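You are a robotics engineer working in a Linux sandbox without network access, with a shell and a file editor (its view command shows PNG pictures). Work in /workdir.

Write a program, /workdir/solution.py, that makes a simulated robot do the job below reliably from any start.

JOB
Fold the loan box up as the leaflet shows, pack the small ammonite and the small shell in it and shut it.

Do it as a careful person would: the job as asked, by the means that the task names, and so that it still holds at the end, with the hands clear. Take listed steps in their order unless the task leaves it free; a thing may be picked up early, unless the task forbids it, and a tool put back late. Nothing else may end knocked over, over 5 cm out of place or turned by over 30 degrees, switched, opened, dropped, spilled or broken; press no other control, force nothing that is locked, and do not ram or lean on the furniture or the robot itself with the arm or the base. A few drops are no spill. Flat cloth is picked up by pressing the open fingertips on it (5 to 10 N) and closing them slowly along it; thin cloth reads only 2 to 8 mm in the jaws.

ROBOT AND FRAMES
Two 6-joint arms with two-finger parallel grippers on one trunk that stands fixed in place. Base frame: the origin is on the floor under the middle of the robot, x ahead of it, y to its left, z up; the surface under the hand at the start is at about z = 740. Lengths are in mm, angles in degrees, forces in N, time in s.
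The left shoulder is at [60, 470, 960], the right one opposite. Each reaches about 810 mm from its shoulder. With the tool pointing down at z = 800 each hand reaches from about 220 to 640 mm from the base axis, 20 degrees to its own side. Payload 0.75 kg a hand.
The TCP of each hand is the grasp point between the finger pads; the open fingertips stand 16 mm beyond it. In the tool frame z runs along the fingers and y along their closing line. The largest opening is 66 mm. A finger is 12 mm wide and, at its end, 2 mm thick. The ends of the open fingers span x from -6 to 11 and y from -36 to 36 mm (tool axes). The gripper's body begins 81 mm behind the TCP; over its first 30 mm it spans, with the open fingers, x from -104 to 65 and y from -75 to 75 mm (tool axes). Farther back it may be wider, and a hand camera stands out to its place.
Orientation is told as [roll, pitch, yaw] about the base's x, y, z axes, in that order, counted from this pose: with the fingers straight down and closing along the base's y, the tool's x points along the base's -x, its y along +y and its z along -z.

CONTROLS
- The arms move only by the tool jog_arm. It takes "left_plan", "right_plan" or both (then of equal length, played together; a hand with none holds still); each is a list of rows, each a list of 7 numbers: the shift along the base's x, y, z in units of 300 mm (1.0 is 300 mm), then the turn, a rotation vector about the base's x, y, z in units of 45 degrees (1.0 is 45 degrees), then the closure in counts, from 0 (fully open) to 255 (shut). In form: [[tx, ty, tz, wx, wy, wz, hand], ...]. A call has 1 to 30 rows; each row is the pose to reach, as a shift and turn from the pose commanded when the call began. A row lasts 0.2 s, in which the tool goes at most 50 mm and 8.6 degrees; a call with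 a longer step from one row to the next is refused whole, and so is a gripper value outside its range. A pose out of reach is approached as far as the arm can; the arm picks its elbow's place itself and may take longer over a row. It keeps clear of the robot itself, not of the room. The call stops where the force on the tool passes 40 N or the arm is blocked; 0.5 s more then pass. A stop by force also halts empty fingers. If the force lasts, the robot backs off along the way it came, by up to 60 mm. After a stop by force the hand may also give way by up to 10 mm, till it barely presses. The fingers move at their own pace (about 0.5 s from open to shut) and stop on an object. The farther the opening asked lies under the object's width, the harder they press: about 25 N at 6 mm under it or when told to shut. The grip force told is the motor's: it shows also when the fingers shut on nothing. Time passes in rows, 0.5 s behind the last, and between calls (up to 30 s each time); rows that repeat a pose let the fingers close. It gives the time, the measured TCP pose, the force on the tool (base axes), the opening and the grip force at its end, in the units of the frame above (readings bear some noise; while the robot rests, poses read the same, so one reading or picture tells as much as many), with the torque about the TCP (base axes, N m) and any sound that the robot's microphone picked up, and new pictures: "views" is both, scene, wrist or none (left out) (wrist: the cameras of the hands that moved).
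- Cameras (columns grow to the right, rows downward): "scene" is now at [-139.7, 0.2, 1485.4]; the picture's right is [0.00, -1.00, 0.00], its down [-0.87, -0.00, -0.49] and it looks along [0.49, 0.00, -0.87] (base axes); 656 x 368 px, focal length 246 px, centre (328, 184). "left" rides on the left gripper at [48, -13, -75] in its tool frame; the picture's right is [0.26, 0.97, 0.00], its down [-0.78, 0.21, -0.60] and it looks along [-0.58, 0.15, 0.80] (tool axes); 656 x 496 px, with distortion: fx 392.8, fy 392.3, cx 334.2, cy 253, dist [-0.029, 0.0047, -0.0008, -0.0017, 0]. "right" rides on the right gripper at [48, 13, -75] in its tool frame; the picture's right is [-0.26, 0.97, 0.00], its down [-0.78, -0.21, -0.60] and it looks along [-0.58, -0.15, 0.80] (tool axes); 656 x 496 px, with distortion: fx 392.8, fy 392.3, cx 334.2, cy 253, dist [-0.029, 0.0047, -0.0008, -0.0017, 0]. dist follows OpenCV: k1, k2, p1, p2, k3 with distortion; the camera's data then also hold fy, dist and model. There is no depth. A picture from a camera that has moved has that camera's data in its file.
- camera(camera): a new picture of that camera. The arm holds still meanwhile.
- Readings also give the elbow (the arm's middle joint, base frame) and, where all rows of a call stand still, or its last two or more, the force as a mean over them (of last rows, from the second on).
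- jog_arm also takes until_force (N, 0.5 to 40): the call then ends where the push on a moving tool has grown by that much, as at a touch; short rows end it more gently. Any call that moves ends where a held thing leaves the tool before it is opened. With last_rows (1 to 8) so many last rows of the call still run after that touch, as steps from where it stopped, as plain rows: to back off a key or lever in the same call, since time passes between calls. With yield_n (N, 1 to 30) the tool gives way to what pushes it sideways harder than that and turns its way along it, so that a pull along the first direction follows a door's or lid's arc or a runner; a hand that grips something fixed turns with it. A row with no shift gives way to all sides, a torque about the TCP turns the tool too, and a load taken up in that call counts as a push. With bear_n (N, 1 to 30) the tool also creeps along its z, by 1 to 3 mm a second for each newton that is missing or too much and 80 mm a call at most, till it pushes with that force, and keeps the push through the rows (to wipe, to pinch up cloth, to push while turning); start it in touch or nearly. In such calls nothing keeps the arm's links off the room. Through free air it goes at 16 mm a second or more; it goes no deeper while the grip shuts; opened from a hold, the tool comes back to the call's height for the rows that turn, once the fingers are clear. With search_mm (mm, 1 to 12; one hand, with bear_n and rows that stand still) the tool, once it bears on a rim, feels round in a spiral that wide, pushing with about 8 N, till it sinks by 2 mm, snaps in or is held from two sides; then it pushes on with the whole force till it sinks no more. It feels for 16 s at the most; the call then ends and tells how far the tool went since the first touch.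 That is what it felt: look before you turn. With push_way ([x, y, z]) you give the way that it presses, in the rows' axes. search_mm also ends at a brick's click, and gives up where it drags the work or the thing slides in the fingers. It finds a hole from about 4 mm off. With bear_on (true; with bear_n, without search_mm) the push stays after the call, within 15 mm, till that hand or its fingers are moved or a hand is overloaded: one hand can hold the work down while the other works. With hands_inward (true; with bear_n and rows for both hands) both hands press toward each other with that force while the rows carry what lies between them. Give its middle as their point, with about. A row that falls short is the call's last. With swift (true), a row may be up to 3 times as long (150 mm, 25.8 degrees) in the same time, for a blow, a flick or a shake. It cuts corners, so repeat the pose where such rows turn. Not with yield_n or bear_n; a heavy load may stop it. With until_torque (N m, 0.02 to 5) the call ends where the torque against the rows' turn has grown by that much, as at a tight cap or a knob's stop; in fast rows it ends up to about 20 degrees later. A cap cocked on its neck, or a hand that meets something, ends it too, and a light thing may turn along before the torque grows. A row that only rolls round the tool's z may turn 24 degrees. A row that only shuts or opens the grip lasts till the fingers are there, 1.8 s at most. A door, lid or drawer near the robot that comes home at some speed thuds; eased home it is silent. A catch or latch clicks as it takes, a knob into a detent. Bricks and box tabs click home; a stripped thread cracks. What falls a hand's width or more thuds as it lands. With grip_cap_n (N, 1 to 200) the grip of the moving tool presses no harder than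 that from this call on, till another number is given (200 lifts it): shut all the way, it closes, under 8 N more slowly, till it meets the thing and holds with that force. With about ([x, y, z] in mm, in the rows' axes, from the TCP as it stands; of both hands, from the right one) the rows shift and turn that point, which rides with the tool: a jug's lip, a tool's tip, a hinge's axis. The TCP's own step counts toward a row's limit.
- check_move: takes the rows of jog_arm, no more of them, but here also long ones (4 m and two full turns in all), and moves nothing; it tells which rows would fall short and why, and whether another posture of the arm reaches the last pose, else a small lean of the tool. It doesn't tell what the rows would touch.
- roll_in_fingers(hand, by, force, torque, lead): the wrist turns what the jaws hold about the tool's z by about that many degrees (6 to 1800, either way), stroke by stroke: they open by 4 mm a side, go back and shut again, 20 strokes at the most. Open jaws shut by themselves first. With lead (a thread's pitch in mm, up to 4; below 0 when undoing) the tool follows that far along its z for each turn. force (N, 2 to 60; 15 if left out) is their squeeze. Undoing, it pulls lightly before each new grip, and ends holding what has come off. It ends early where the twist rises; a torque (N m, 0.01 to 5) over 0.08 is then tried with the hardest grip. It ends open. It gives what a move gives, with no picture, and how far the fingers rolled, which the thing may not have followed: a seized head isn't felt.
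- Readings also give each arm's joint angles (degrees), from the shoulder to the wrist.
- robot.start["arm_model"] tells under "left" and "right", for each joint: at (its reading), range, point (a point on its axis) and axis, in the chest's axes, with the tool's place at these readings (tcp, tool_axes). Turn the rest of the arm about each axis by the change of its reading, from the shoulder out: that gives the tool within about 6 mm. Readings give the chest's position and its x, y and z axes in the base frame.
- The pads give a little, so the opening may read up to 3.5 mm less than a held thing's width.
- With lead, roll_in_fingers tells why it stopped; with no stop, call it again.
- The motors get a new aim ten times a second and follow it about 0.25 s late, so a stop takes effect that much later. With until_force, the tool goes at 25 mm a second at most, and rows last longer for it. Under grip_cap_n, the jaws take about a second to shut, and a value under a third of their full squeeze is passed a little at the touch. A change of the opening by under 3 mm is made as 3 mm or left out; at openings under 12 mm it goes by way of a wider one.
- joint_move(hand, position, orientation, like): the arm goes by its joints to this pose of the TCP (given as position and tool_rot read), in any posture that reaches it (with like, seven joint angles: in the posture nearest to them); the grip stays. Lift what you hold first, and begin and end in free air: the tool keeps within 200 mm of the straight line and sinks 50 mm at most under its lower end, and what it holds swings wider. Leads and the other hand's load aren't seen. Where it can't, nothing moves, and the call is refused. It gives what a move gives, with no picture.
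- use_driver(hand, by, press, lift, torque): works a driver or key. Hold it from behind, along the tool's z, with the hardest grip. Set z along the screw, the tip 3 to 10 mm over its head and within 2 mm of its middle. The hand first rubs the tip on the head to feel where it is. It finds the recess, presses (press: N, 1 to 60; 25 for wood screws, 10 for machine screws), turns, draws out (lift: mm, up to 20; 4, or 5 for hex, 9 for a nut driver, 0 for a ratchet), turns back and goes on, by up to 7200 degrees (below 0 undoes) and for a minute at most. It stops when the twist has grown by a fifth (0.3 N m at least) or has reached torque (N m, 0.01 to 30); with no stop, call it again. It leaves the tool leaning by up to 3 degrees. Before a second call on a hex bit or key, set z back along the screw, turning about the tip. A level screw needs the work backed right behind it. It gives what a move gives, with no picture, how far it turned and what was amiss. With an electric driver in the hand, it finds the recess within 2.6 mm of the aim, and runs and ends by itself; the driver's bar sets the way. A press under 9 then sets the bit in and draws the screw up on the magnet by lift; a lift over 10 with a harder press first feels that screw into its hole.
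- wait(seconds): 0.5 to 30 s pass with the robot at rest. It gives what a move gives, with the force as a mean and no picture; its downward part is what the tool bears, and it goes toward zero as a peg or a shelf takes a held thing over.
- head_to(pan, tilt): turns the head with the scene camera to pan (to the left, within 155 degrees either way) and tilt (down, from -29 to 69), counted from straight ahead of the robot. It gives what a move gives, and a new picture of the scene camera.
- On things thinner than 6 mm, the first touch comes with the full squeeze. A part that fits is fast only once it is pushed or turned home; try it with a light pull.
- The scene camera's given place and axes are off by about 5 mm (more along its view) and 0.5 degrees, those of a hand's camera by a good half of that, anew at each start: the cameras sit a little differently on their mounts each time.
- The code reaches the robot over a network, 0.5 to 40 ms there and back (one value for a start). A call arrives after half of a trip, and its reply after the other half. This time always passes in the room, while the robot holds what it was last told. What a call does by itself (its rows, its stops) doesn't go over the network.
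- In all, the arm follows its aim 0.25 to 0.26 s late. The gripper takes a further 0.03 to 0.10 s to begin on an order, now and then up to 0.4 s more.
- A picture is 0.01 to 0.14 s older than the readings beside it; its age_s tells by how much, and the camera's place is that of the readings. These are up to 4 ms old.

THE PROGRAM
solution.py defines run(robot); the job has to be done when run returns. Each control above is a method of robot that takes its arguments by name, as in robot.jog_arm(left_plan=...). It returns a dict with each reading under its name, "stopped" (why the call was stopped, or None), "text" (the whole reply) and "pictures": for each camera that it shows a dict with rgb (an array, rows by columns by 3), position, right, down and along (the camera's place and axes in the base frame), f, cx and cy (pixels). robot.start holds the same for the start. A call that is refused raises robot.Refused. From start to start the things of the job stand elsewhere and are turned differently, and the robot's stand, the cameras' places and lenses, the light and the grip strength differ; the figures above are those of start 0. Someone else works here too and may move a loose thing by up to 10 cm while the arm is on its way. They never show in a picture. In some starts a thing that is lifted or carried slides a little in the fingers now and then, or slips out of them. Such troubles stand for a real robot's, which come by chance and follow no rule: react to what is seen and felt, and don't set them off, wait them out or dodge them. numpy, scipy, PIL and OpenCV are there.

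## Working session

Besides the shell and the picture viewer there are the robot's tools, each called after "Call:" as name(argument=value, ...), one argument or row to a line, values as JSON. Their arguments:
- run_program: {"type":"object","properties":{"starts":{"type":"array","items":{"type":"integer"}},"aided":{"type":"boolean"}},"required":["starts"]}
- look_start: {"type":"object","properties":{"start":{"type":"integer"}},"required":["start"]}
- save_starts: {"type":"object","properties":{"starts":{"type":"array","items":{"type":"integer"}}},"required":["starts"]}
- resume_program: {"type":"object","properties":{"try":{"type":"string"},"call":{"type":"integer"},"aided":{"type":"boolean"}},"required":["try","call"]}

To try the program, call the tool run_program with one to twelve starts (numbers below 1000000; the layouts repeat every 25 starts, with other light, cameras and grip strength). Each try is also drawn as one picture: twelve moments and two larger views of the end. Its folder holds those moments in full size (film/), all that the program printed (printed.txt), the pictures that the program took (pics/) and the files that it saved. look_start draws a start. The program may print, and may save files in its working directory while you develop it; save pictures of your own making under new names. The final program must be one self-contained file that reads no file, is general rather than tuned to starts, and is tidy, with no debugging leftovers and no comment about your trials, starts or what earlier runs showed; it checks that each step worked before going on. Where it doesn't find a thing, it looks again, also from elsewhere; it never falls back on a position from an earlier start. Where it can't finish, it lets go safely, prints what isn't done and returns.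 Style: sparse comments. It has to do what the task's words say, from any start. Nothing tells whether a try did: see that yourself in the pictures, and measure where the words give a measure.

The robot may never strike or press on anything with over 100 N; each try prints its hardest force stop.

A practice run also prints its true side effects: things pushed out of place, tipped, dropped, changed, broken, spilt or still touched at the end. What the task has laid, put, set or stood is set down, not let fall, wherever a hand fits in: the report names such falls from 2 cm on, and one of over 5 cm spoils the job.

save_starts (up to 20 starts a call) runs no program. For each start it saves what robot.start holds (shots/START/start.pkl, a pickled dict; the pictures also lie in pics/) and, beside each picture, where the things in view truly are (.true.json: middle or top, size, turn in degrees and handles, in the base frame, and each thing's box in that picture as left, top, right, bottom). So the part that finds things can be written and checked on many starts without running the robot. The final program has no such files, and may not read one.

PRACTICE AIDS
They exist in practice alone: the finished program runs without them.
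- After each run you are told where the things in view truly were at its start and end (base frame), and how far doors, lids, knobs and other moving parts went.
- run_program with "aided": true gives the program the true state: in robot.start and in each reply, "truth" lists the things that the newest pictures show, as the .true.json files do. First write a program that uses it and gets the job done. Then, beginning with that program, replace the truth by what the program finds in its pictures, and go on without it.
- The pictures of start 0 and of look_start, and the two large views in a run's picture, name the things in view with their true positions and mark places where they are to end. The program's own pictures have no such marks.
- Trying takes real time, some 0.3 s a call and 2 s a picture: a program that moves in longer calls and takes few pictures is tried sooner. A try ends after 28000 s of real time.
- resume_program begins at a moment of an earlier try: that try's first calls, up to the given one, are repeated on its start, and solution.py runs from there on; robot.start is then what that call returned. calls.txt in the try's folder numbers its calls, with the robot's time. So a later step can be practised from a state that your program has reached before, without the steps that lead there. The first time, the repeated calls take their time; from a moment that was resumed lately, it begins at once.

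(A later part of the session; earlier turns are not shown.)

View /workdir/m.png

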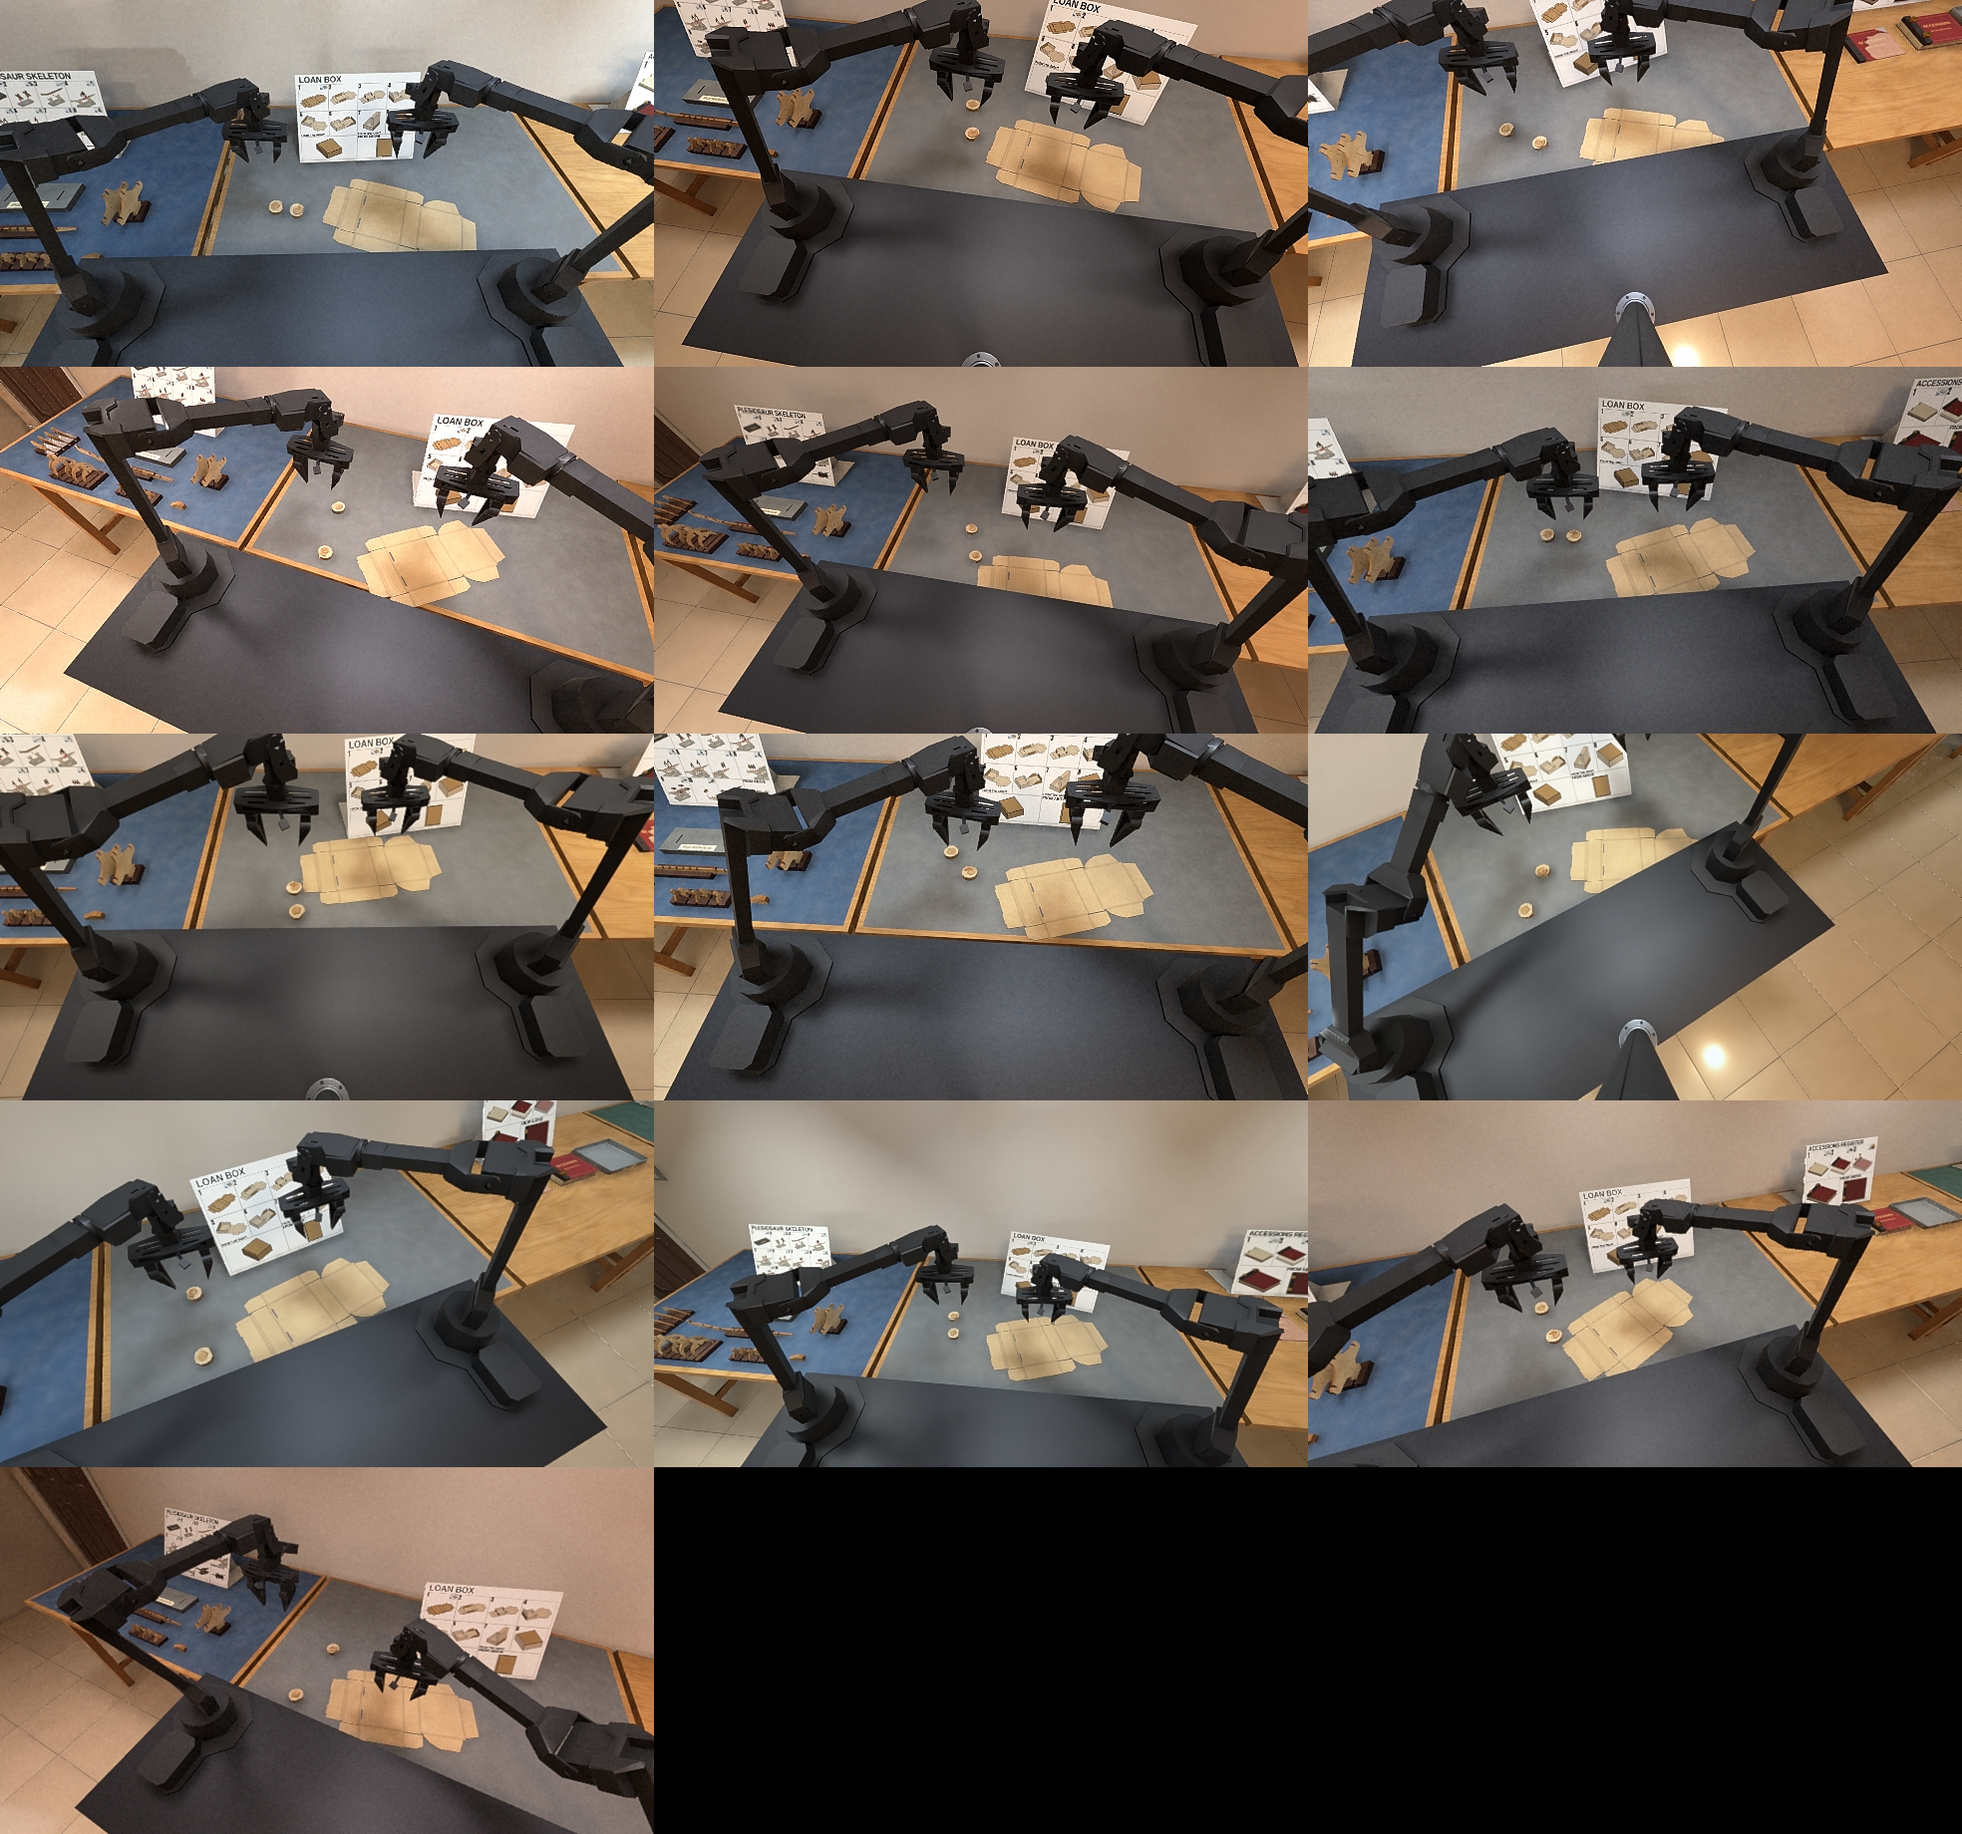

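```bash
mkdir -p /workdir/dev; cd /workdir; cat > dev/base.py <<'EOF'
import numpy as np, cv2, pickle, time
from scipy.spatial.transform import Rotation as Rot
R0=np.diag([-1.,1,-1])
def rpy2R(r): return Rot.from_euler('xyz',r,degrees=True).as_matrix()@R0
def R2rpy(R): return Rot.from_matrix(R@R0).as_euler('xyz',degrees=True)
class B:
    def __init__(s,robot):
        s.r=robot; s.last=robot.start
        s.cmd={h:s.pose(h) for h in('left','right')}
        s.grip={'left':0,'right':0}
    def pose(s,h): return np.array(s.last[h+'_position'],float),rpy2R(s.last[h+'_tool_rot'])
    def move(s,left=None,right=None,speed=40,rs=8,hold=1,**kw):
        tg={h:t for h,t in(('left',left),('right',right)) if t is not None}
        n=1
        for h,t in tg.items():
            p,R=s.cmd[h]
            n=max(n,int(np.ceil(np.linalg.norm(np.array(t[0])-p)/speed)),int(np.ceil(np.degrees(Rot.from_matrix(t[1]@R.T).magnitude())/rs)))
        plans={}
        for h,t in tg.items():
            p,R=s.cmd[h]
            if len(t)>2: s.grip[h]=t[2]
            d=(np.array(t[0])-p)/300; w=np.degrees(Rot.from_matrix(t[1]@R.T).as_rotvec())/45
            plans[h+'_plan']=[[*map(float,d*min(1,(i+1)/n)),*map(float,w*min(1,(i+1)/n)),s.grip[h]] for i in range(n+hold)]
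            s.cmd[h]=(np.array(t[0],float),t[1])
        s.last=s.r.jog_arm(**plans,**kw)
        return s.last
EOF
cat dev/base.py > solution.py; cat >> solution.py <<'EOF'
def run(robot):
    b=B(robot)
    print(dir(robot))
    print(robot.start.get('truth'))
    r=b.move(left=([330,250,1020],rpy2R([0,0,0])),right=([480,-150,930],rpy2R([0,-45,10])),views='both'); print(r['text']); print({k:v for k,v in r.items() if k not in('pictures','text')})
    r=b.move(right=([540,-170,900],rpy2R([0,-45,10])),views='wrist'); print(r['text'])
    r=b.move(right=([540,-70,900],rpy2R([0,-45,10])),views='wrist'); print(r['text'])
    r=b.move(right=([570,-100,940],rpy2R([0,-45,10])),views='wrist'); print(r['text'])
    r=b.move(right=([570,-20,940],rpy2R([0,-45,10])),views='wrist'); print(r['text'])
    r=b.move(right=([570,-200,940],rpy2R([0,-45,10])),views='wrist'); print(r['text'])
    r=b.move(right=([400,-150,1000],rpy2R([0,20,0])),views='both'); print(r['text'])
    r=b.move(right=([350,-200,1000],rpy2R([0,20,0]),255),views='both'); print(r['text'])
    r=b.move(right=([350,-220,880],rpy2R([0,20,0]),0),views='both'); print(r['text'])
    r=b.move(right=([400,-290,850],rpy2R([0,20,0]),0),views='both'); print(r['text'])
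    r=b.move(right=([300,-100,950],rpy2R([0,20,0]),0),views='both'); print(r['text'])
EOF
```

```text
(no output)
```

Call:
run_program(
  starts=[0],
  aided=true,
)

```text
start 0: the program ran to its end; ended at 17 s after 11 calls; force stops 0; side effects: none; picture: runs/003_start0/film.png
truly, at the start (base frame, mm): loan box middle [353.0, -214.0, 741.0], turned 37.0 degrees; small ammonite middle [370.0, 270.0, 751.0], turned -174.0 degrees; loan box inside top [352.0, -213.0, 743.0], turned 37.0 degrees; small shell middle [322.0, 154.0, 751.0], turned -172.0 degrees; loan box front wall middle [409.0, -290.0, 741.0], turned to -0.0 degrees (shut 90.0, open 0.0); loan box wall top middle [426.0, -312.0, 741.0], turned to -0.0 degrees (shut 90.0, open 0.0); loan box inner wall middle [442.0, -334.0, 741.0], turned to 0.0 degrees (shut 90.0, open 0.0); loan box right front ear middle [495.0, -227.0, 741.0], turned to -0.0 degrees (shut 90.0, open 0.0); loan box left front ear middle [325.0, -354.0, 741.0], turned to -0.0 degrees (shut 90.0, open 0.0); loan box right side middle [438.0, -151.0, 741.0], turned to -0.0 degrees (shut 90.0, open 0.0); loan box left side middle [268.0, -278.0, 741.0], turned to -0.0 degrees (shut 90.0, open 0.0); loan box right lid wing middle [319.0, -9.0, 741.0], turned to 0.0 degrees (shut 90.0, open 0.0); loan box back wall middle [297.0, -139.0, 741.0], turned to -0.0 degrees (shut 90.0, open 0.0); loan box right back ear middle [383.0, -76.0, 741.0], turned to 0.0 degrees (shut 90.0, open 0.0); loan box left back ear middle [213.0, -203.0, 741.0], turned to 0.0 degrees (shut 90.0, open 0.0); loan box lid flap middle [194.0, -1.0, 741.0], turned to 0.0 degrees (shut 90.0, open 0.0)
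truly, at the end (base frame, mm): loan box middle [353.0, -214.0, 741.0], turned 37.0 degrees; small ammonite middle [370.0, 270.0, 751.0], turned -174.0 degrees; loan box inside top [352.0, -213.0, 743.0], turned 37.0 degrees; small shell middle [322.0, 154.0, 751.0], turned -172.0 degrees; loan box back wall middle [297.0, -139.0, 741.0], turned to -0.0 degrees (shut 90.0, open 0.0); loan box lid middle [244.0, -68.0, 741.0], turned to -0.0 degrees (shut 90.0, open 0.0); loan box right back ear middle [383.0, -76.0, 741.0], turned to 0.0 degrees (shut 90.0, open 0.0); loan box right lid wing middle [319.0, -9.0, 741.0], turned to 0.0 degrees (shut 90.0, open 0.0); loan box left back ear middle [213.0, -203.0, 741.0], turned to 0.0 degrees (shut 90.0, open 0.0); loan box left lid wing middle [166.0, -123.0, 741.0], turned to 0.0 degrees (shut 90.0, open 0.0); loan box right side middle [438.0, -151.0, 741.0], turned to -0.0 degrees (shut 90.0, open 0.0); loan box lid flap middle [194.0, -1.0, 741.0], turned to 0.0 degrees (shut 90.0, open 0.0); loan box left side middle [268.0, -278.0, 741.0], turned to -0.0 degrees (shut 90.0, open 0.0); loan box front wall middle [409.0, -290.0, 741.0], turned to -0.0 degrees (shut 90.0, open 0.0); loan box right front ear middle [495.0, -227.0, 741.0], turned to -0.0 degrees (shut 90.0, open 0.0); loan box wall top middle [426.0, -312.0, 741.0], turned to -0.0 degrees (shut 90.0, open 0.0)
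truly, parts that move: loan box front wall turns from 90 (shut) to 0 (open) degrees: -0 at the start, -0 to -0 on the way, -0 at the end; loan box wall top turns from 90 (shut) to 0 (open) degrees: -0 at the start, -0 to -0 on the way, -0 at the end; loan box inner wall turns from 90 (shut) to 0 (open) degrees: 0 at the start, 0 to 0 on the way, 0 at the end; loan box right front ear turns from 90 (shut) to 0 (open) degrees: -0 at the start, -0 to -0 on the way, -0 at the end; loan box left front ear turns from 90 (shut) to 0 (open) degrees: -0 at the start, -0 to -0 on the way, -0 at the end; loan box right side turns from 90 (shut) to 0 (open) degrees: -0 at the start, -0 to -0 on the way, -0 at the end; loan box left side turns from 90 (shut) to 0 (open) degrees: -0 at the start, -0 to -0 on the way, -0 at the end; loan box right lid wing turns from 90 (shut) to 0 (open) degrees: 0 at the start, 0 to 0 on the way, 0 at the end
ut the tool's z of: [130.0, -210.0]
chest position: [0.1, 0.0, 960.0]
chest axes: [[1.0, 0.0, 0.0], [0.0, 1.0, 0.0], [0.0, 0.0, 1.0]]
head pan, tilt: [0.1, 60.9]
time: 13.8
left_position: [330.0, 249.0, 1019.3]
left_tool_rot: [0.2, 0.2, 0.3]
left_contact_force: [1.7, -1.5, 0.5]
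left_ft_torque: [0.05, 0.01, 0.02]
left_finger_gap: 66.0
left_gripper_force: 0.0
left_joint angles: [39.3, -1.3, 0.0, 99.3, 0.0, 82.2, 39.6]
left_elbow: [100.9, 436.0, 1261.1]
right_position: [348.9, -218.7, 884.2]
right_tool_rot: [0.3, 19.2, -0.2]
right_contact_force: [0.8, 0.8, 1.6]
right_ft_torque: [0.0, 0.06, -0.01]
right_finger_gap: 65.6
right_gripper_force: 0.2
right_joint angles: [35.2, 22.4, 0.0, 95.7, 11.5, 77.8, 31.4]
right_elbow: [199.1, -371.9, 1214.9]
right joints allow a turn about the tool's z of: [140.0, -200.0]
chest position: [0.1, 0.0, 960.0]
chest axes: [[1.0, 0.0, 0.0], [0.0, 1.0, 0.0], [0.0, 0.0, 1.0]]
head pan, tilt: [0.1, 60.9]
time: 15.1
left_position: [330.0, 249.0, 1019.3]
left_tool_rot: [0.2, 0.2, 0.3]
left_contact_force: [1.5, -1.6, 1.0]
left_ft_torque: [0.03, 0.0, 0.04]
left_finger_gap: 66.0
left_gripper_force: 0.1
left_joint angles: [39.3, -1.3, 0.0, 99.3, 0.0, 82.2, 39.6]
left_elbow: [100.9, 436.0, 1261.1]
right_position: [392.8, -291.5, 854.1]
right_tool_rot: [0.0, 20.1, -0.5]
right_contact_force: [-2.2, -0.7, 0.3]
right_ft_torque: [-0.01, 0.03, -0.07]
right_finger_gap: 65.6
right_gripper_force: 0.2
right_joint angles: [23.9, 26.3, 0.0, 96.2, 8.4, 76.2, 21.0]
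right_elbow: [230.0, -395.1, 1202.8]
right joints allow a turn about the tool's z of: [150.0, -190.0]
chest position: [0.1, 0.0, 960.0]
chest axes: [[1.0, 0.0, 0.0], [0.0, 1.0, 0.0], [0.0, 0.0, 1.0]]
head pan, tilt: [0.1, 60.9]
time: 17.1
left_position: [330.0, 249.1, 1019.3]
left_tool_rot: [0.2, 0.2, 0.3]
left_contact_force: [1.7, -2.6, 0.6]
left_ft_torque: [0.05, 0.01, 0.01]
left_finger_gap: 66.0
left_gripper_force: 0.0
left_joint angles: [39.3, -1.3, 0.0, 99.3, 0.0, 82.2, 39.6]
left_elbow: [100.9, 436.0, 1261.1]
right_position: [297.5, -104.0, 950.4]
right_tool_rot: [-0.5, 19.6, -0.3]
right_contact_force: [-2.6, -2.4, -0.9]
right_ft_torque: [0.05, -0.04, 0.02]
right_finger_gap: 65.6
right_gripper_force: 0.1
right_joint angles: [50.3, 25.8, 0.0, 76.8, 14.7, 90.5, 49.0]
right_elbow: [178.0, -328.0, 1203.9]
right joints allow a turn about the tool's z of: [120.0, -220.0]
chest position: [0.1, 0.0, 960.0]
chest axes: [[1.0, 0.0, 0.0], [0.0, 1.0, 0.0], [0.0, 0.0, 1.0]]
head pan, tilt: [0.1, 60.9]
```

```bash
cd /workdir; ls -R runs/003_start0; cat runs/003_start0/calls.txt | cut -c1-300; head -c 9000 runs/003_start0/printed.txt
```

```text
runs/003_start0:
calls.txt
film
film.png
pics
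printed.txt
solution.py

runs/003_start0/film:
00_0s.png
01_2s.png
02_2s.png
03_9s.png
04_11s.png
05_12s.png
06_12s.png
07_14s.png
08_15s.png
09_17s.png
10_17s.png
11_17s.png

runs/003_start0/pics:
000_left.json
000_left.png
000_right.json
000_right.png
000_scene.json
000_scene.png
001_left.json
001_left.png
001_right.json
001_right.png
001_scene.json
001_scene.png
002_right.json
002_right.png
003_right.json
003_right.png
004_right.json
004_right.png
005_right.json
005_right.png
006_right.json
006_right.png
008_right.json
008_right.png
008_scene.json
008_scene.png
009_right.json
009_right.png
009_scene.json
009_scene.png
010_right.json
010_right.png
010_scene.json
010_scene.png
011_right.json
011_right.png
011_scene.json
011_scene.png
012_right.json
012_right.png
012_scene.json
012_scene.png
1 2.0 s jog_arm
2 3.2 s jog_arm
3 4.5 s jog_arm
4 5.7 s jog_arm
5 6.8 s jog_arm
6 8.6 s jog_arm
7 11.1 s jog_arm
8 12.2 s jog_arm
9 13.8 s jog_arm
10 15.1 s jog_arm
11 17.1 s jog_arm
['Refused', '__class__', '__copy__', '__deepcopy__', '__delattr__', '__dict__', '__dir__', '__doc__', '__eq__', '__firstlineno__', '__format__', '__ge__', '__getattr__', '__getattribute__', '__getstate__', '__gt__', '__hash__', '__init__', '__init_subclass__', '__le__', '__lt__', '__module__', '__ne__', '__new__', '__reduce__', '__reduce_ex__', '__repr__', '__setattr__', '__sizeof__', '__static_attributes__', '__str__', '__subclasshook__', '__weakref__', '_answer', '_n', 'start']
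[{'name': 'loan box', 'centre': [353.0, -214.0, 741.0], 'size': [163.0, 138.0, 3.0], 'yaw': 37.0, 'tilt': 0, 'foot_top_z': [740.0, 743.0]}, {'name': 'small ammonite', 'centre': [370.0, 270.0, 751.0], 'size': [48.0, 43.0, 23.0], 'yaw': -174.0, 'tilt': 0, 'foot_top_z': [740.0, 763.0]}, {'name': 'loan box inside', 'top': [352.0, -213.0, 743.0], 'size': [136.0, 101.0], 'yaw': 37.0}, {'name': 'small shell', 'centre': [322.0, 154.0, 751.0], 'size': [49.0, 44.0, 23.0], 'yaw': -172.0, 'tilt': 0, 'foot_top_z': [740.0, 763.0]}, {'name': 'loan box front wall', 'centre': [409.0, -290.0, 741.0], 'moves': 'turns', 'axis': [-0.8, -0.6, 0.0], 'pivot': [395.0, -270.0, 741.0], 'now': -0.0, 'shut_open': [90.0, 0.0]}, {'name': 'loan box wall top', 'centre': [426.0, -312.0, 741.0], 'moves': 'turns', 'axis': [-0.8, -0.6, 0.0], 'pivot': [424.0, -309.0, 741.0], 'now': -0.0, 'shut_open': [90.0, 0.0]}, {'name': 'loan box inner wall', 'centre': [442.0, -334.0, 741.0], 'handles': [[452.0, -347.0, 741.0]], 'moves': 'turns', 'axis': [-0.8, -0.6, 0.0], 'pivot': [428.0, -314.0, 741.0], 'now': 0.0, 'shut_open': [90.0, 0.0]}, {'name': 'loan box right front ear', 'centre': [495.0, -227.0, 741.0], 'handles': [[505.0, -248.0, 741.0]], 'moves': 'turns', 'axis': [-0.8, -0.6, 0.0], 'pivot': [478.0, -203.0, 741.0], 'now': -0.0, 'shut_open': [90.0, 0.0]}, {'name': 'loan box left front ear', 'centre': [325.0, -354.0, 741.0], 'handles': [[347.0, -366.0, 741.0]], 'moves': 'turns', 'axis': [-0.8, -0.6, 0.0], 'pivot': [307.0, -331.0, 741.0], 'now': -0.0, 'shut_open': [90.0, 0.0]}, {'name': 'loan box right side', 'centre': [438.0, -151.0, 741.0], 'moves': 'turns', 'axis': [0.6, -0.8, 0.0], 'pivot': [419.0, -166.0, 741.0], 'now': -0.0, 'shut_open': [90.0, 0.0]}, {'name': 'loan box left side', 'centre': [268.0, -278.0,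 741.0], 'moves': 'turns', 'axis': [-0.6, 0.8, 0.0], 'pivot': [288.0, -263.0, 741.0], 'now': -0.0, 'shut_open': [90.0, 0.0]}, {'name': 'loan box right lid wing', 'centre': [319.0, -9.0, 741.0], 'handles': [[324.0, 9.0, 741.0]], 'moves': 'turns', 'axis': [0.6, -0.8, 0.0], 'pivot': [306.0, -22.0, 741.0], 'now': 0.0, 'shut_open': [90.0, 0.0]}, {'name': 'loan box back wall', 'centre': [297.0, -139.0, 741.0], 'moves': 'turns', 'axis': [0.8, 0.6, 0.0], 'pivot': [312.0, -159.0, 741.0], 'now': -0.0, 'shut_open': [90.0, 0.0]}, {'name': 'loan box right back ear', 'centre': [383.0, -76.0, 741.0], 'handles': [[367.0, -62.0, 741.0]], 'moves': 'turns', 'axis': [0.8, 0.6, 0.0], 'pivot': [400.0, -98.0, 741.0], 'now': 0.0, 'shut_open': [90.0, 0.0]}, {'name': 'loan box left back ear', 'centre': [213.0, -203.0, 741.0], 'handles': [[208.0, -180.0, 741.0]], 'moves': 'turns', 'axis': [0.8, 0.6, 0.0], 'pivot': [228.0, -225.0, 741.0], 'now': 0.0, 'shut_open': [90.0, 0.0]}, {'name': 'loan box lid flap', 'centre': [194.0, -1.0, 741.0], 'handles': [[187.0, 10.0, 741.0]], 'moves': 'turns', 'axis': [0.8, 0.6, 0.0], 'pivot': [206.0, -17.0, 741.0], 'now': 0.0, 'shut_open': [90.0, 0.0]}]
time: 2.0
left_position: [330.4, 248.8, 1019.5]
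left_tool_rot: [0.2, 0.2, 0.3]
left_contact_force: [2.4, -1.8, 0.8]
left_ft_torque: [0.09, 0.01, 0.02]
left_finger_gap: 66.0
left_gripper_force: 0.0
left_joint angles: [39.3, -1.2, 0.0, 99.2, 0.0, 82.3, 39.6]
left_elbow: [100.9, 436.0, 1261.1]
right_position: [480.7, -150.3, 931.5]
right_tool_rot: [0.3, -45.4, 9.8]
right_contact_force: [0.6, 0.1, 1.7]
right_ft_torque: [-0.04, 0.0, -0.04]
right_finger_gap: 66.0
right_gripper_force: 0.1
right_joint angles: [46.3, 18.1, 0.0, 102.9, -53.8, 31.2, 76.8]
right_elbow: [163.1, -361.9, 1227.0]
left joints allow a turn about the tool's z of: [210.0, -130.0]
right joints allow a turn about the tool's z of: [90.0, -250.0]
chest position: [0.1, 0.0, 960.0]
chest axes: [[1.0, 0.0, 0.0], [0.0, 1.0, 0.0], [0.0, 0.0, 1.0]]
head pan, tilt: [0.1, 60.9]
{'stopped': None, 'time': 2.0, 'left_position': [330.4, 248.8, 1019.5], 'left_tool_rot': [0.2, 0.2, 0.3], 'left_contact_force': [2.4, -1.8, 0.8], 'left_ft_torque': [0.09, 0.01, 0.02], 'left_finger_gap': 66.0, 'left_gripper_force': 0.0, 'left_joint angles': [39.3, -1.2, 0.0, 99.2, 0.0, 82.3, 39.6], 'left_elbow': [100.9, 436.0, 1261.1], 'right_position': [480.7, -150.3, 931.5], 'right_tool_rot': [0.3, -45.4, 9.8], 'right_contact_force': [0.6, 0.1, 1.7], 'right_ft_torque': [-0.04, 0.0, -0.04], 'right_finger_gap': 66.0, 'right_gripper_force': 0.1, 'right_joint angles': [46.3, 18.1, 0.0, 102.9, -53.8, 31.2, 76.8], 'right_elbow': [163.1, -361.9, 1227.0], "left joints allow a turn about the tool's z of": [210.0, -130.0], "right joints allow a turn about the tool's z of": [90.0, -250.0], 'chest position': [0.1, 0.0, 960.0], 'chest axes': [[1.0, 0.0, 0.0], [0.0, 1.0, 0.0], [0.0, 0.0, 1.0]], 'head pan, tilt': [0.1, 60.9], 'truth': [{'name': 'loan box', 'centre': [353.0, -214.0, 741.0], 'size': [163.0,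 138.0, 3.0], 'yaw': 37.0, 'tilt': 0, 'foot_top_z': [740.0, 743.0]}, {'name': 'small ammonite', 'centre': [370.0, 270.0, 751.0], 'size': [48.0, 43.0, 23.0], 'yaw': -174.0, 'tilt': 0, 'foot_top_z': [740.0, 763.0]}, {'name': 'loan box inside', 'top': [352.0, -213.0, 743.0], 'size': [136.0, 101.0], 'yaw': 37.0}, {'name': 'small shell', 'centre': [322.0, 154.0, 751.0], 'size': [49.0, 44.0, 23.0], 'yaw': -172.0, 'tilt': 0, 'foot_top_z': [740.0, 763.0]}, {'name': 'loan box right side', 'centre': [438.0, -151.0, 741.0], 'moves': 'turns', 'axis': [0.6, -0.8, 0.0], 'pivot': [419.0, -166.0, 741.0], 'now': -0.0, 'shut_open': [90.0, 0.0]}, {'name': 'loan box right front ear', 'centre': [495.0, -227.0, 741.0], 'handles': [[505.0, -248.0, 741.0]], 'moves': 'turns', 'axis': [-0.8, -0.6, 0.0], 'pivot': [478.0, -203.0, 741.0], 'now': -0.0, 'shut_open': [90.0, 0.0]}, {'name': 'loan box right back ear', 'centre': [383.0, -76.0, 741.0], 'handles': [[367.0, -62.0, 741.0]], 'moves': 'turns', 'axis': [0.8, 0.6, 0.0], 'pivot': [400.0, -98.0, 741.0], 'now': 0.0, 'shut_open': [90.0, 0.0]}, {'name': 'loan box front wall', 'centre': [409.0, -290.0, 741.0], 'moves': 'turns', 'axis': [-0.8, -0.6, 0.0], 'pivot': [395.0, -270.0, 741.0], 'now': -0.0, 'shut_open': [90.0, 0.0]}, {'name': 'loan box wall top', 'centre': [426.0, -312.0, 741.0], 'moves': 'turns', 'axis': [-0.8, -0.6, 0.0], 'pivot': [424.0, -309.0, 741.0], 'now': -0.0, 'shut_open': [90.0, 0.0]}, {'name': 'box leaflet', 'centre': [723.0, -179.0, 873.0], 'size': [420.0, 193.0, 265.0], 'yaw': -74.0, 'tilt': 0, 'foot_top_z': [740.0, 1005.0]}, {'name': 'loan box inner wall', 'centre': [442.0, -334.0, 741.0], 'handles': [[452.0, -347.0, 741.0]], 'moves': 'turns', 'axis': [-0.8, -0.6, 0.0], 'pivot': [428.0, -314.0, 741.0], 'now': 0.0, 'shut_open': [90.0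, 0.0]}, {'name': 'loan box back wall', 'centre': [297.0, -139.0, 741.0], 'moves': 'turns', 'axis': [0.8, 0.6, 0.0], 'pivot': [312.0, -159.0, 741.0], 'now': -0.0, 'shut_open': [90.0, 0.0]}, {'name': 'loan box right lid wing', 'centre': [319.0, -9.0, 741.0], 'handles': [[324.0, 9.0, 741.0]], 'moves': 'turns', 'axis': [0.6, -0.8, 0.0], 'pivot': [306.0, -22.0, 741.0], 'now': 0.0, 'shut_open': [90.0, 0.0]}, {'name': 'loan box left side', 'centre': [268.0, -278.0, 741.0], 'moves': 'turns', 'axis': [-0.6, 0.8, 0.0], 'pivot': [288.0, -263.0, 741.0], 'now': -0.0, 'shut_open': [90.0, 0.0]}, {'name': 'loan box left front ear', 'centre': [325.0, -354.0, 741.0], 'handles': [[347.0, -366.0, 741.0]], 'moves': 'turns', 'axis': [-0.8, -0.6, 0.0], 'pivot': [307.0, -331.0, 741.0], 'now': -0.0, 'shut_open': [90.0, 0.0]}, {'name': 'loan box lid', 'centre': [244.0, -68.0, 741.0], 'moves': 'turns', 'axis': [0.8, 0.6, 0.0], 'pivot': [283.0, -120.0, 741.0], 'now': -0.0, 'shut_open': [90.0, 0.0]}]}
time: 3.2
left_position: [330.0, 249.1, 1019.3]
left_tool_rot: [0.2, 0.2, 0.3]
left_contact_force: [1.7, -2.8, 1.2]
left_ft_torque: [0.05, -0.01, 0.05]
left_finger_gap: 66.0
left_gripper_force: 0.1
left_joint angles: [39.3, -1.2, 0.0, 99.3, 0.0, 82.2, 39.6]
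left_elbow: [100.9, 436.0, 1261.1]
right_position: [536.3, -173.7, 896.5]
right_tool_rot: [-0.1, -44.7, 10.2]
right_contact_force: [-2.8, -2.1, 0.1]
right_ft_torque: [0.0, 0.01, -0.06]
right_finger_gap: 66.0
right_gripper_force: 0.1
right_joint angles: [38.8, 25.7, 0.0, 97.9, -53.3, 24.8, 71.7]
right_elbow: [203.1, -355.1, 1203.9]
right joints allow a turn about the tool's z of: [100.0, -240.0]
chest position: [0.1, 0.0, 960.0]
chest axes: [[1.0, 0.0, 0.0], [0.0, 1.0, 0.0], [0.0, 0.0, 1.0]]
head pan, tilt: [0.1, 60.9]
time: 4.5
left_position: [330.0, 249.1, 1019.3]
left_tool_rot: [0.2, 0.2, 0.3]
left_contact_force: [2.1, -2.2, 1.7]
l
```

View /workdir/runs/003_start0/film.png

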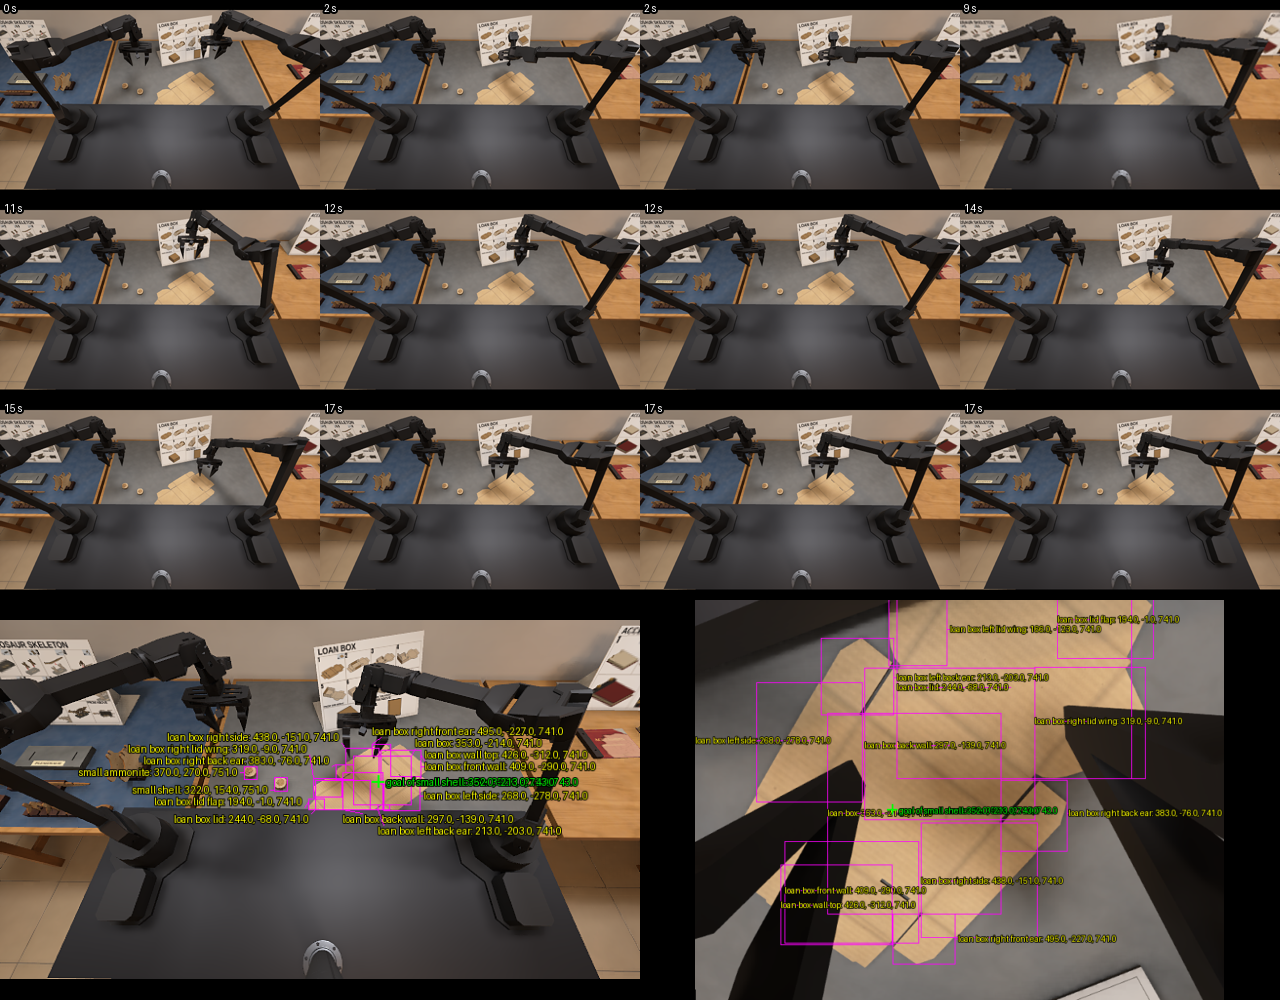

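```bash
cd /workdir; python3 -c "
import cv2, numpy as np
ims=[cv2.imread(f'runs/003_start0/pics/{i:03d}_right.png')[::-1,::-1] for i in [1,2,3,4,5,6]]
cv2.imwrite('m.png',np.vstack([np.hstack(ims[i*3:i*3+3]) for i in range(2)]))
ims=[cv2.imread(f'runs/003_start0/pics/{i:03d}_right.png')[::-1,::-1] for i in [8,9,10,11,12,0]]
cv2.imwrite('m2.png',np.vstack([np.hstack(ims[i*3:i*3+3]) for i in range(2)]))
"
```

```text
(no output)
```

View /workdir/m.png

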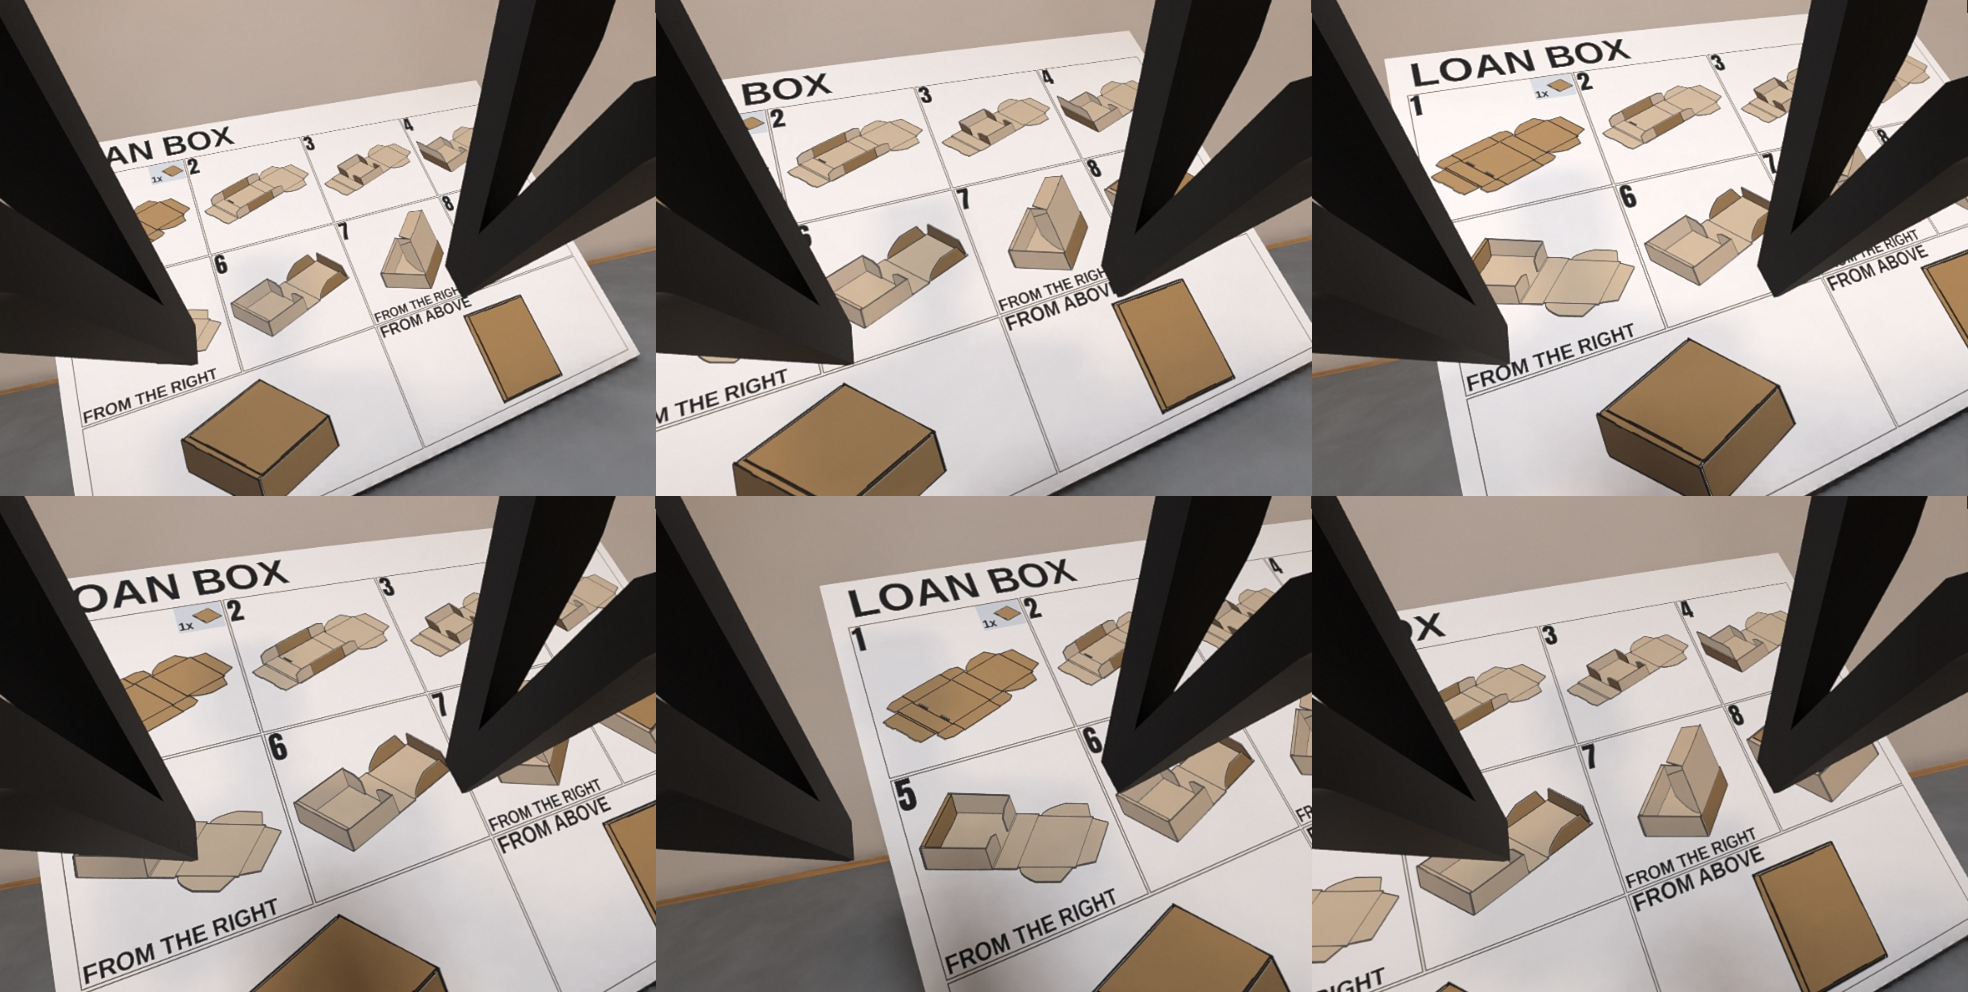

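View /workdir/m2.png

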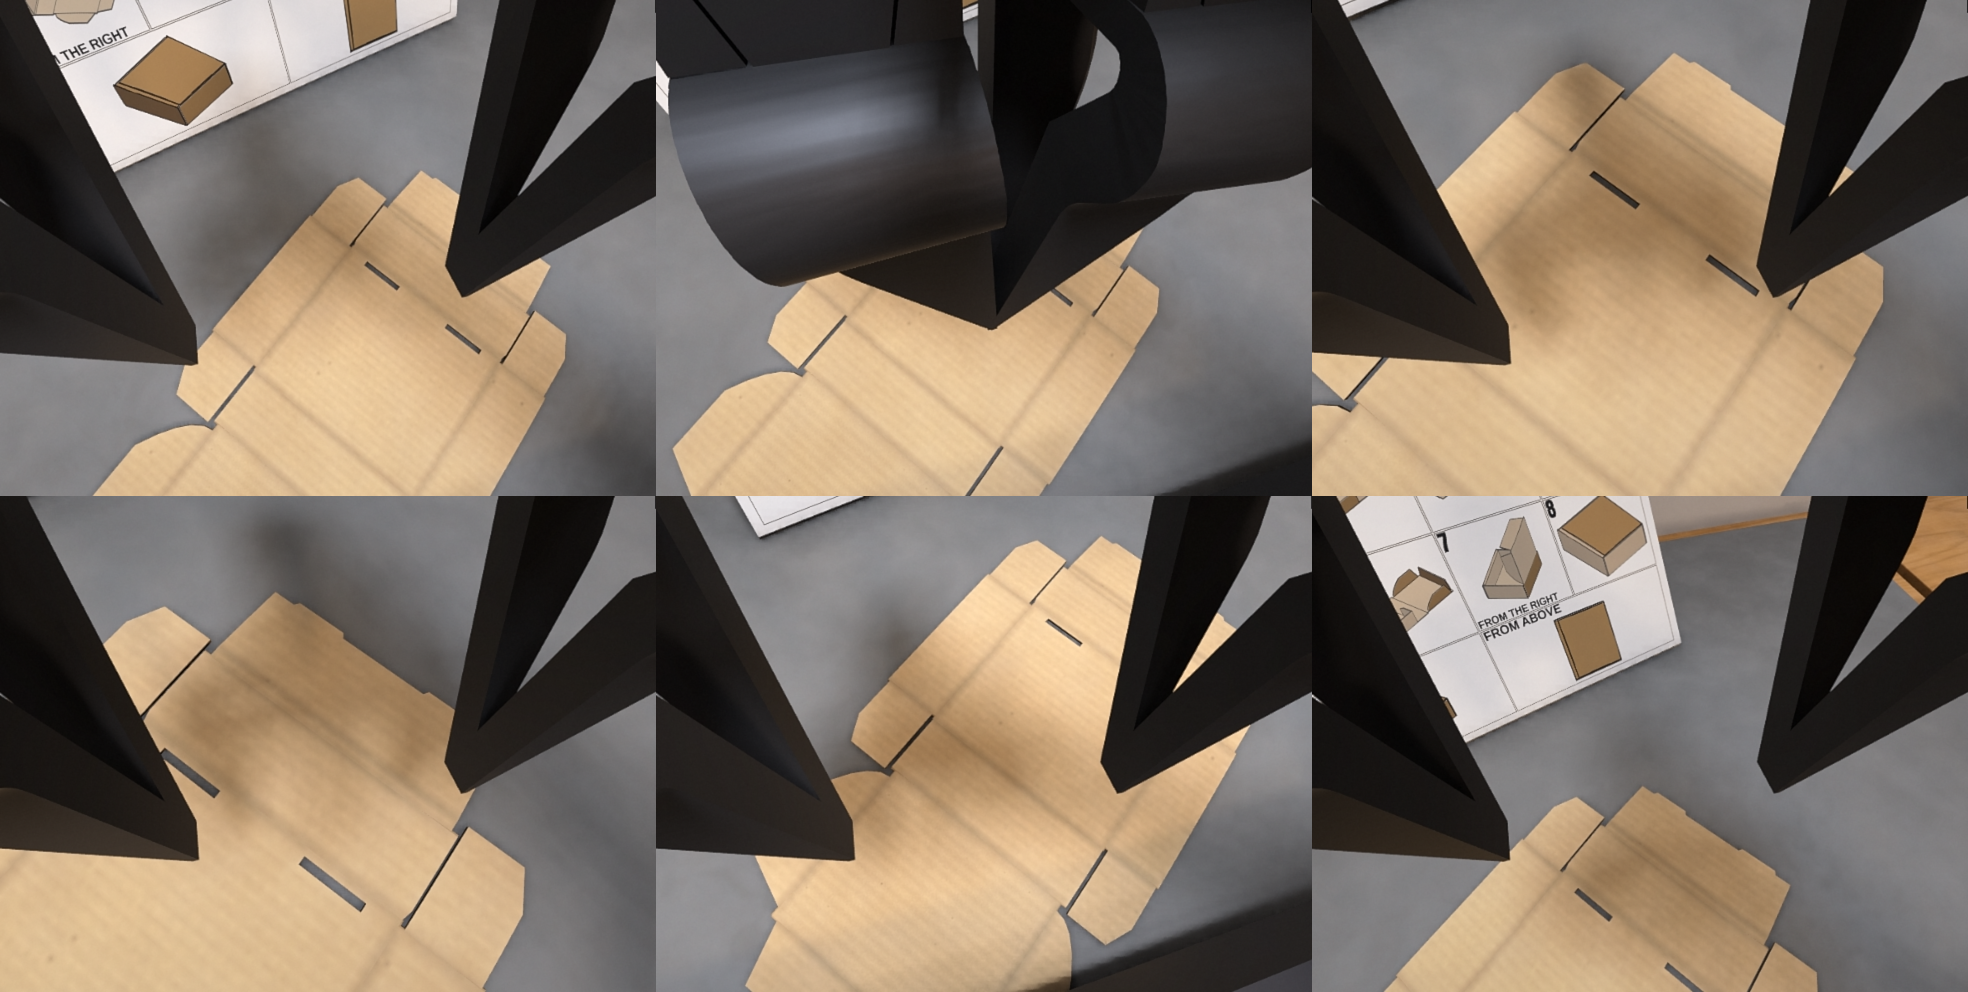

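```bash
cd /workdir; python3 -c "
import cv2, numpy as np
def g(i): return cv2.imread(f'runs/003_start0/pics/{i:03d}_right.png')[::-1,::-1]
def c(i,x,y): return cv2.resize(g(i)[y-70:y+70,x-100:x+100],None,fx=3,fy=3,interpolation=cv2.INTER_CUBIC)
ims=[c(4,320,160),c(2,325,130),c(6,420,140),c(5,360,340),c(4,370,295),c(6,365,285)]
cv2.imwrite('m.png',np.vstack([np.hstack(ims[i*3:i*3+3]) for i in range(2)]))
"
```

```text
(no output)
```

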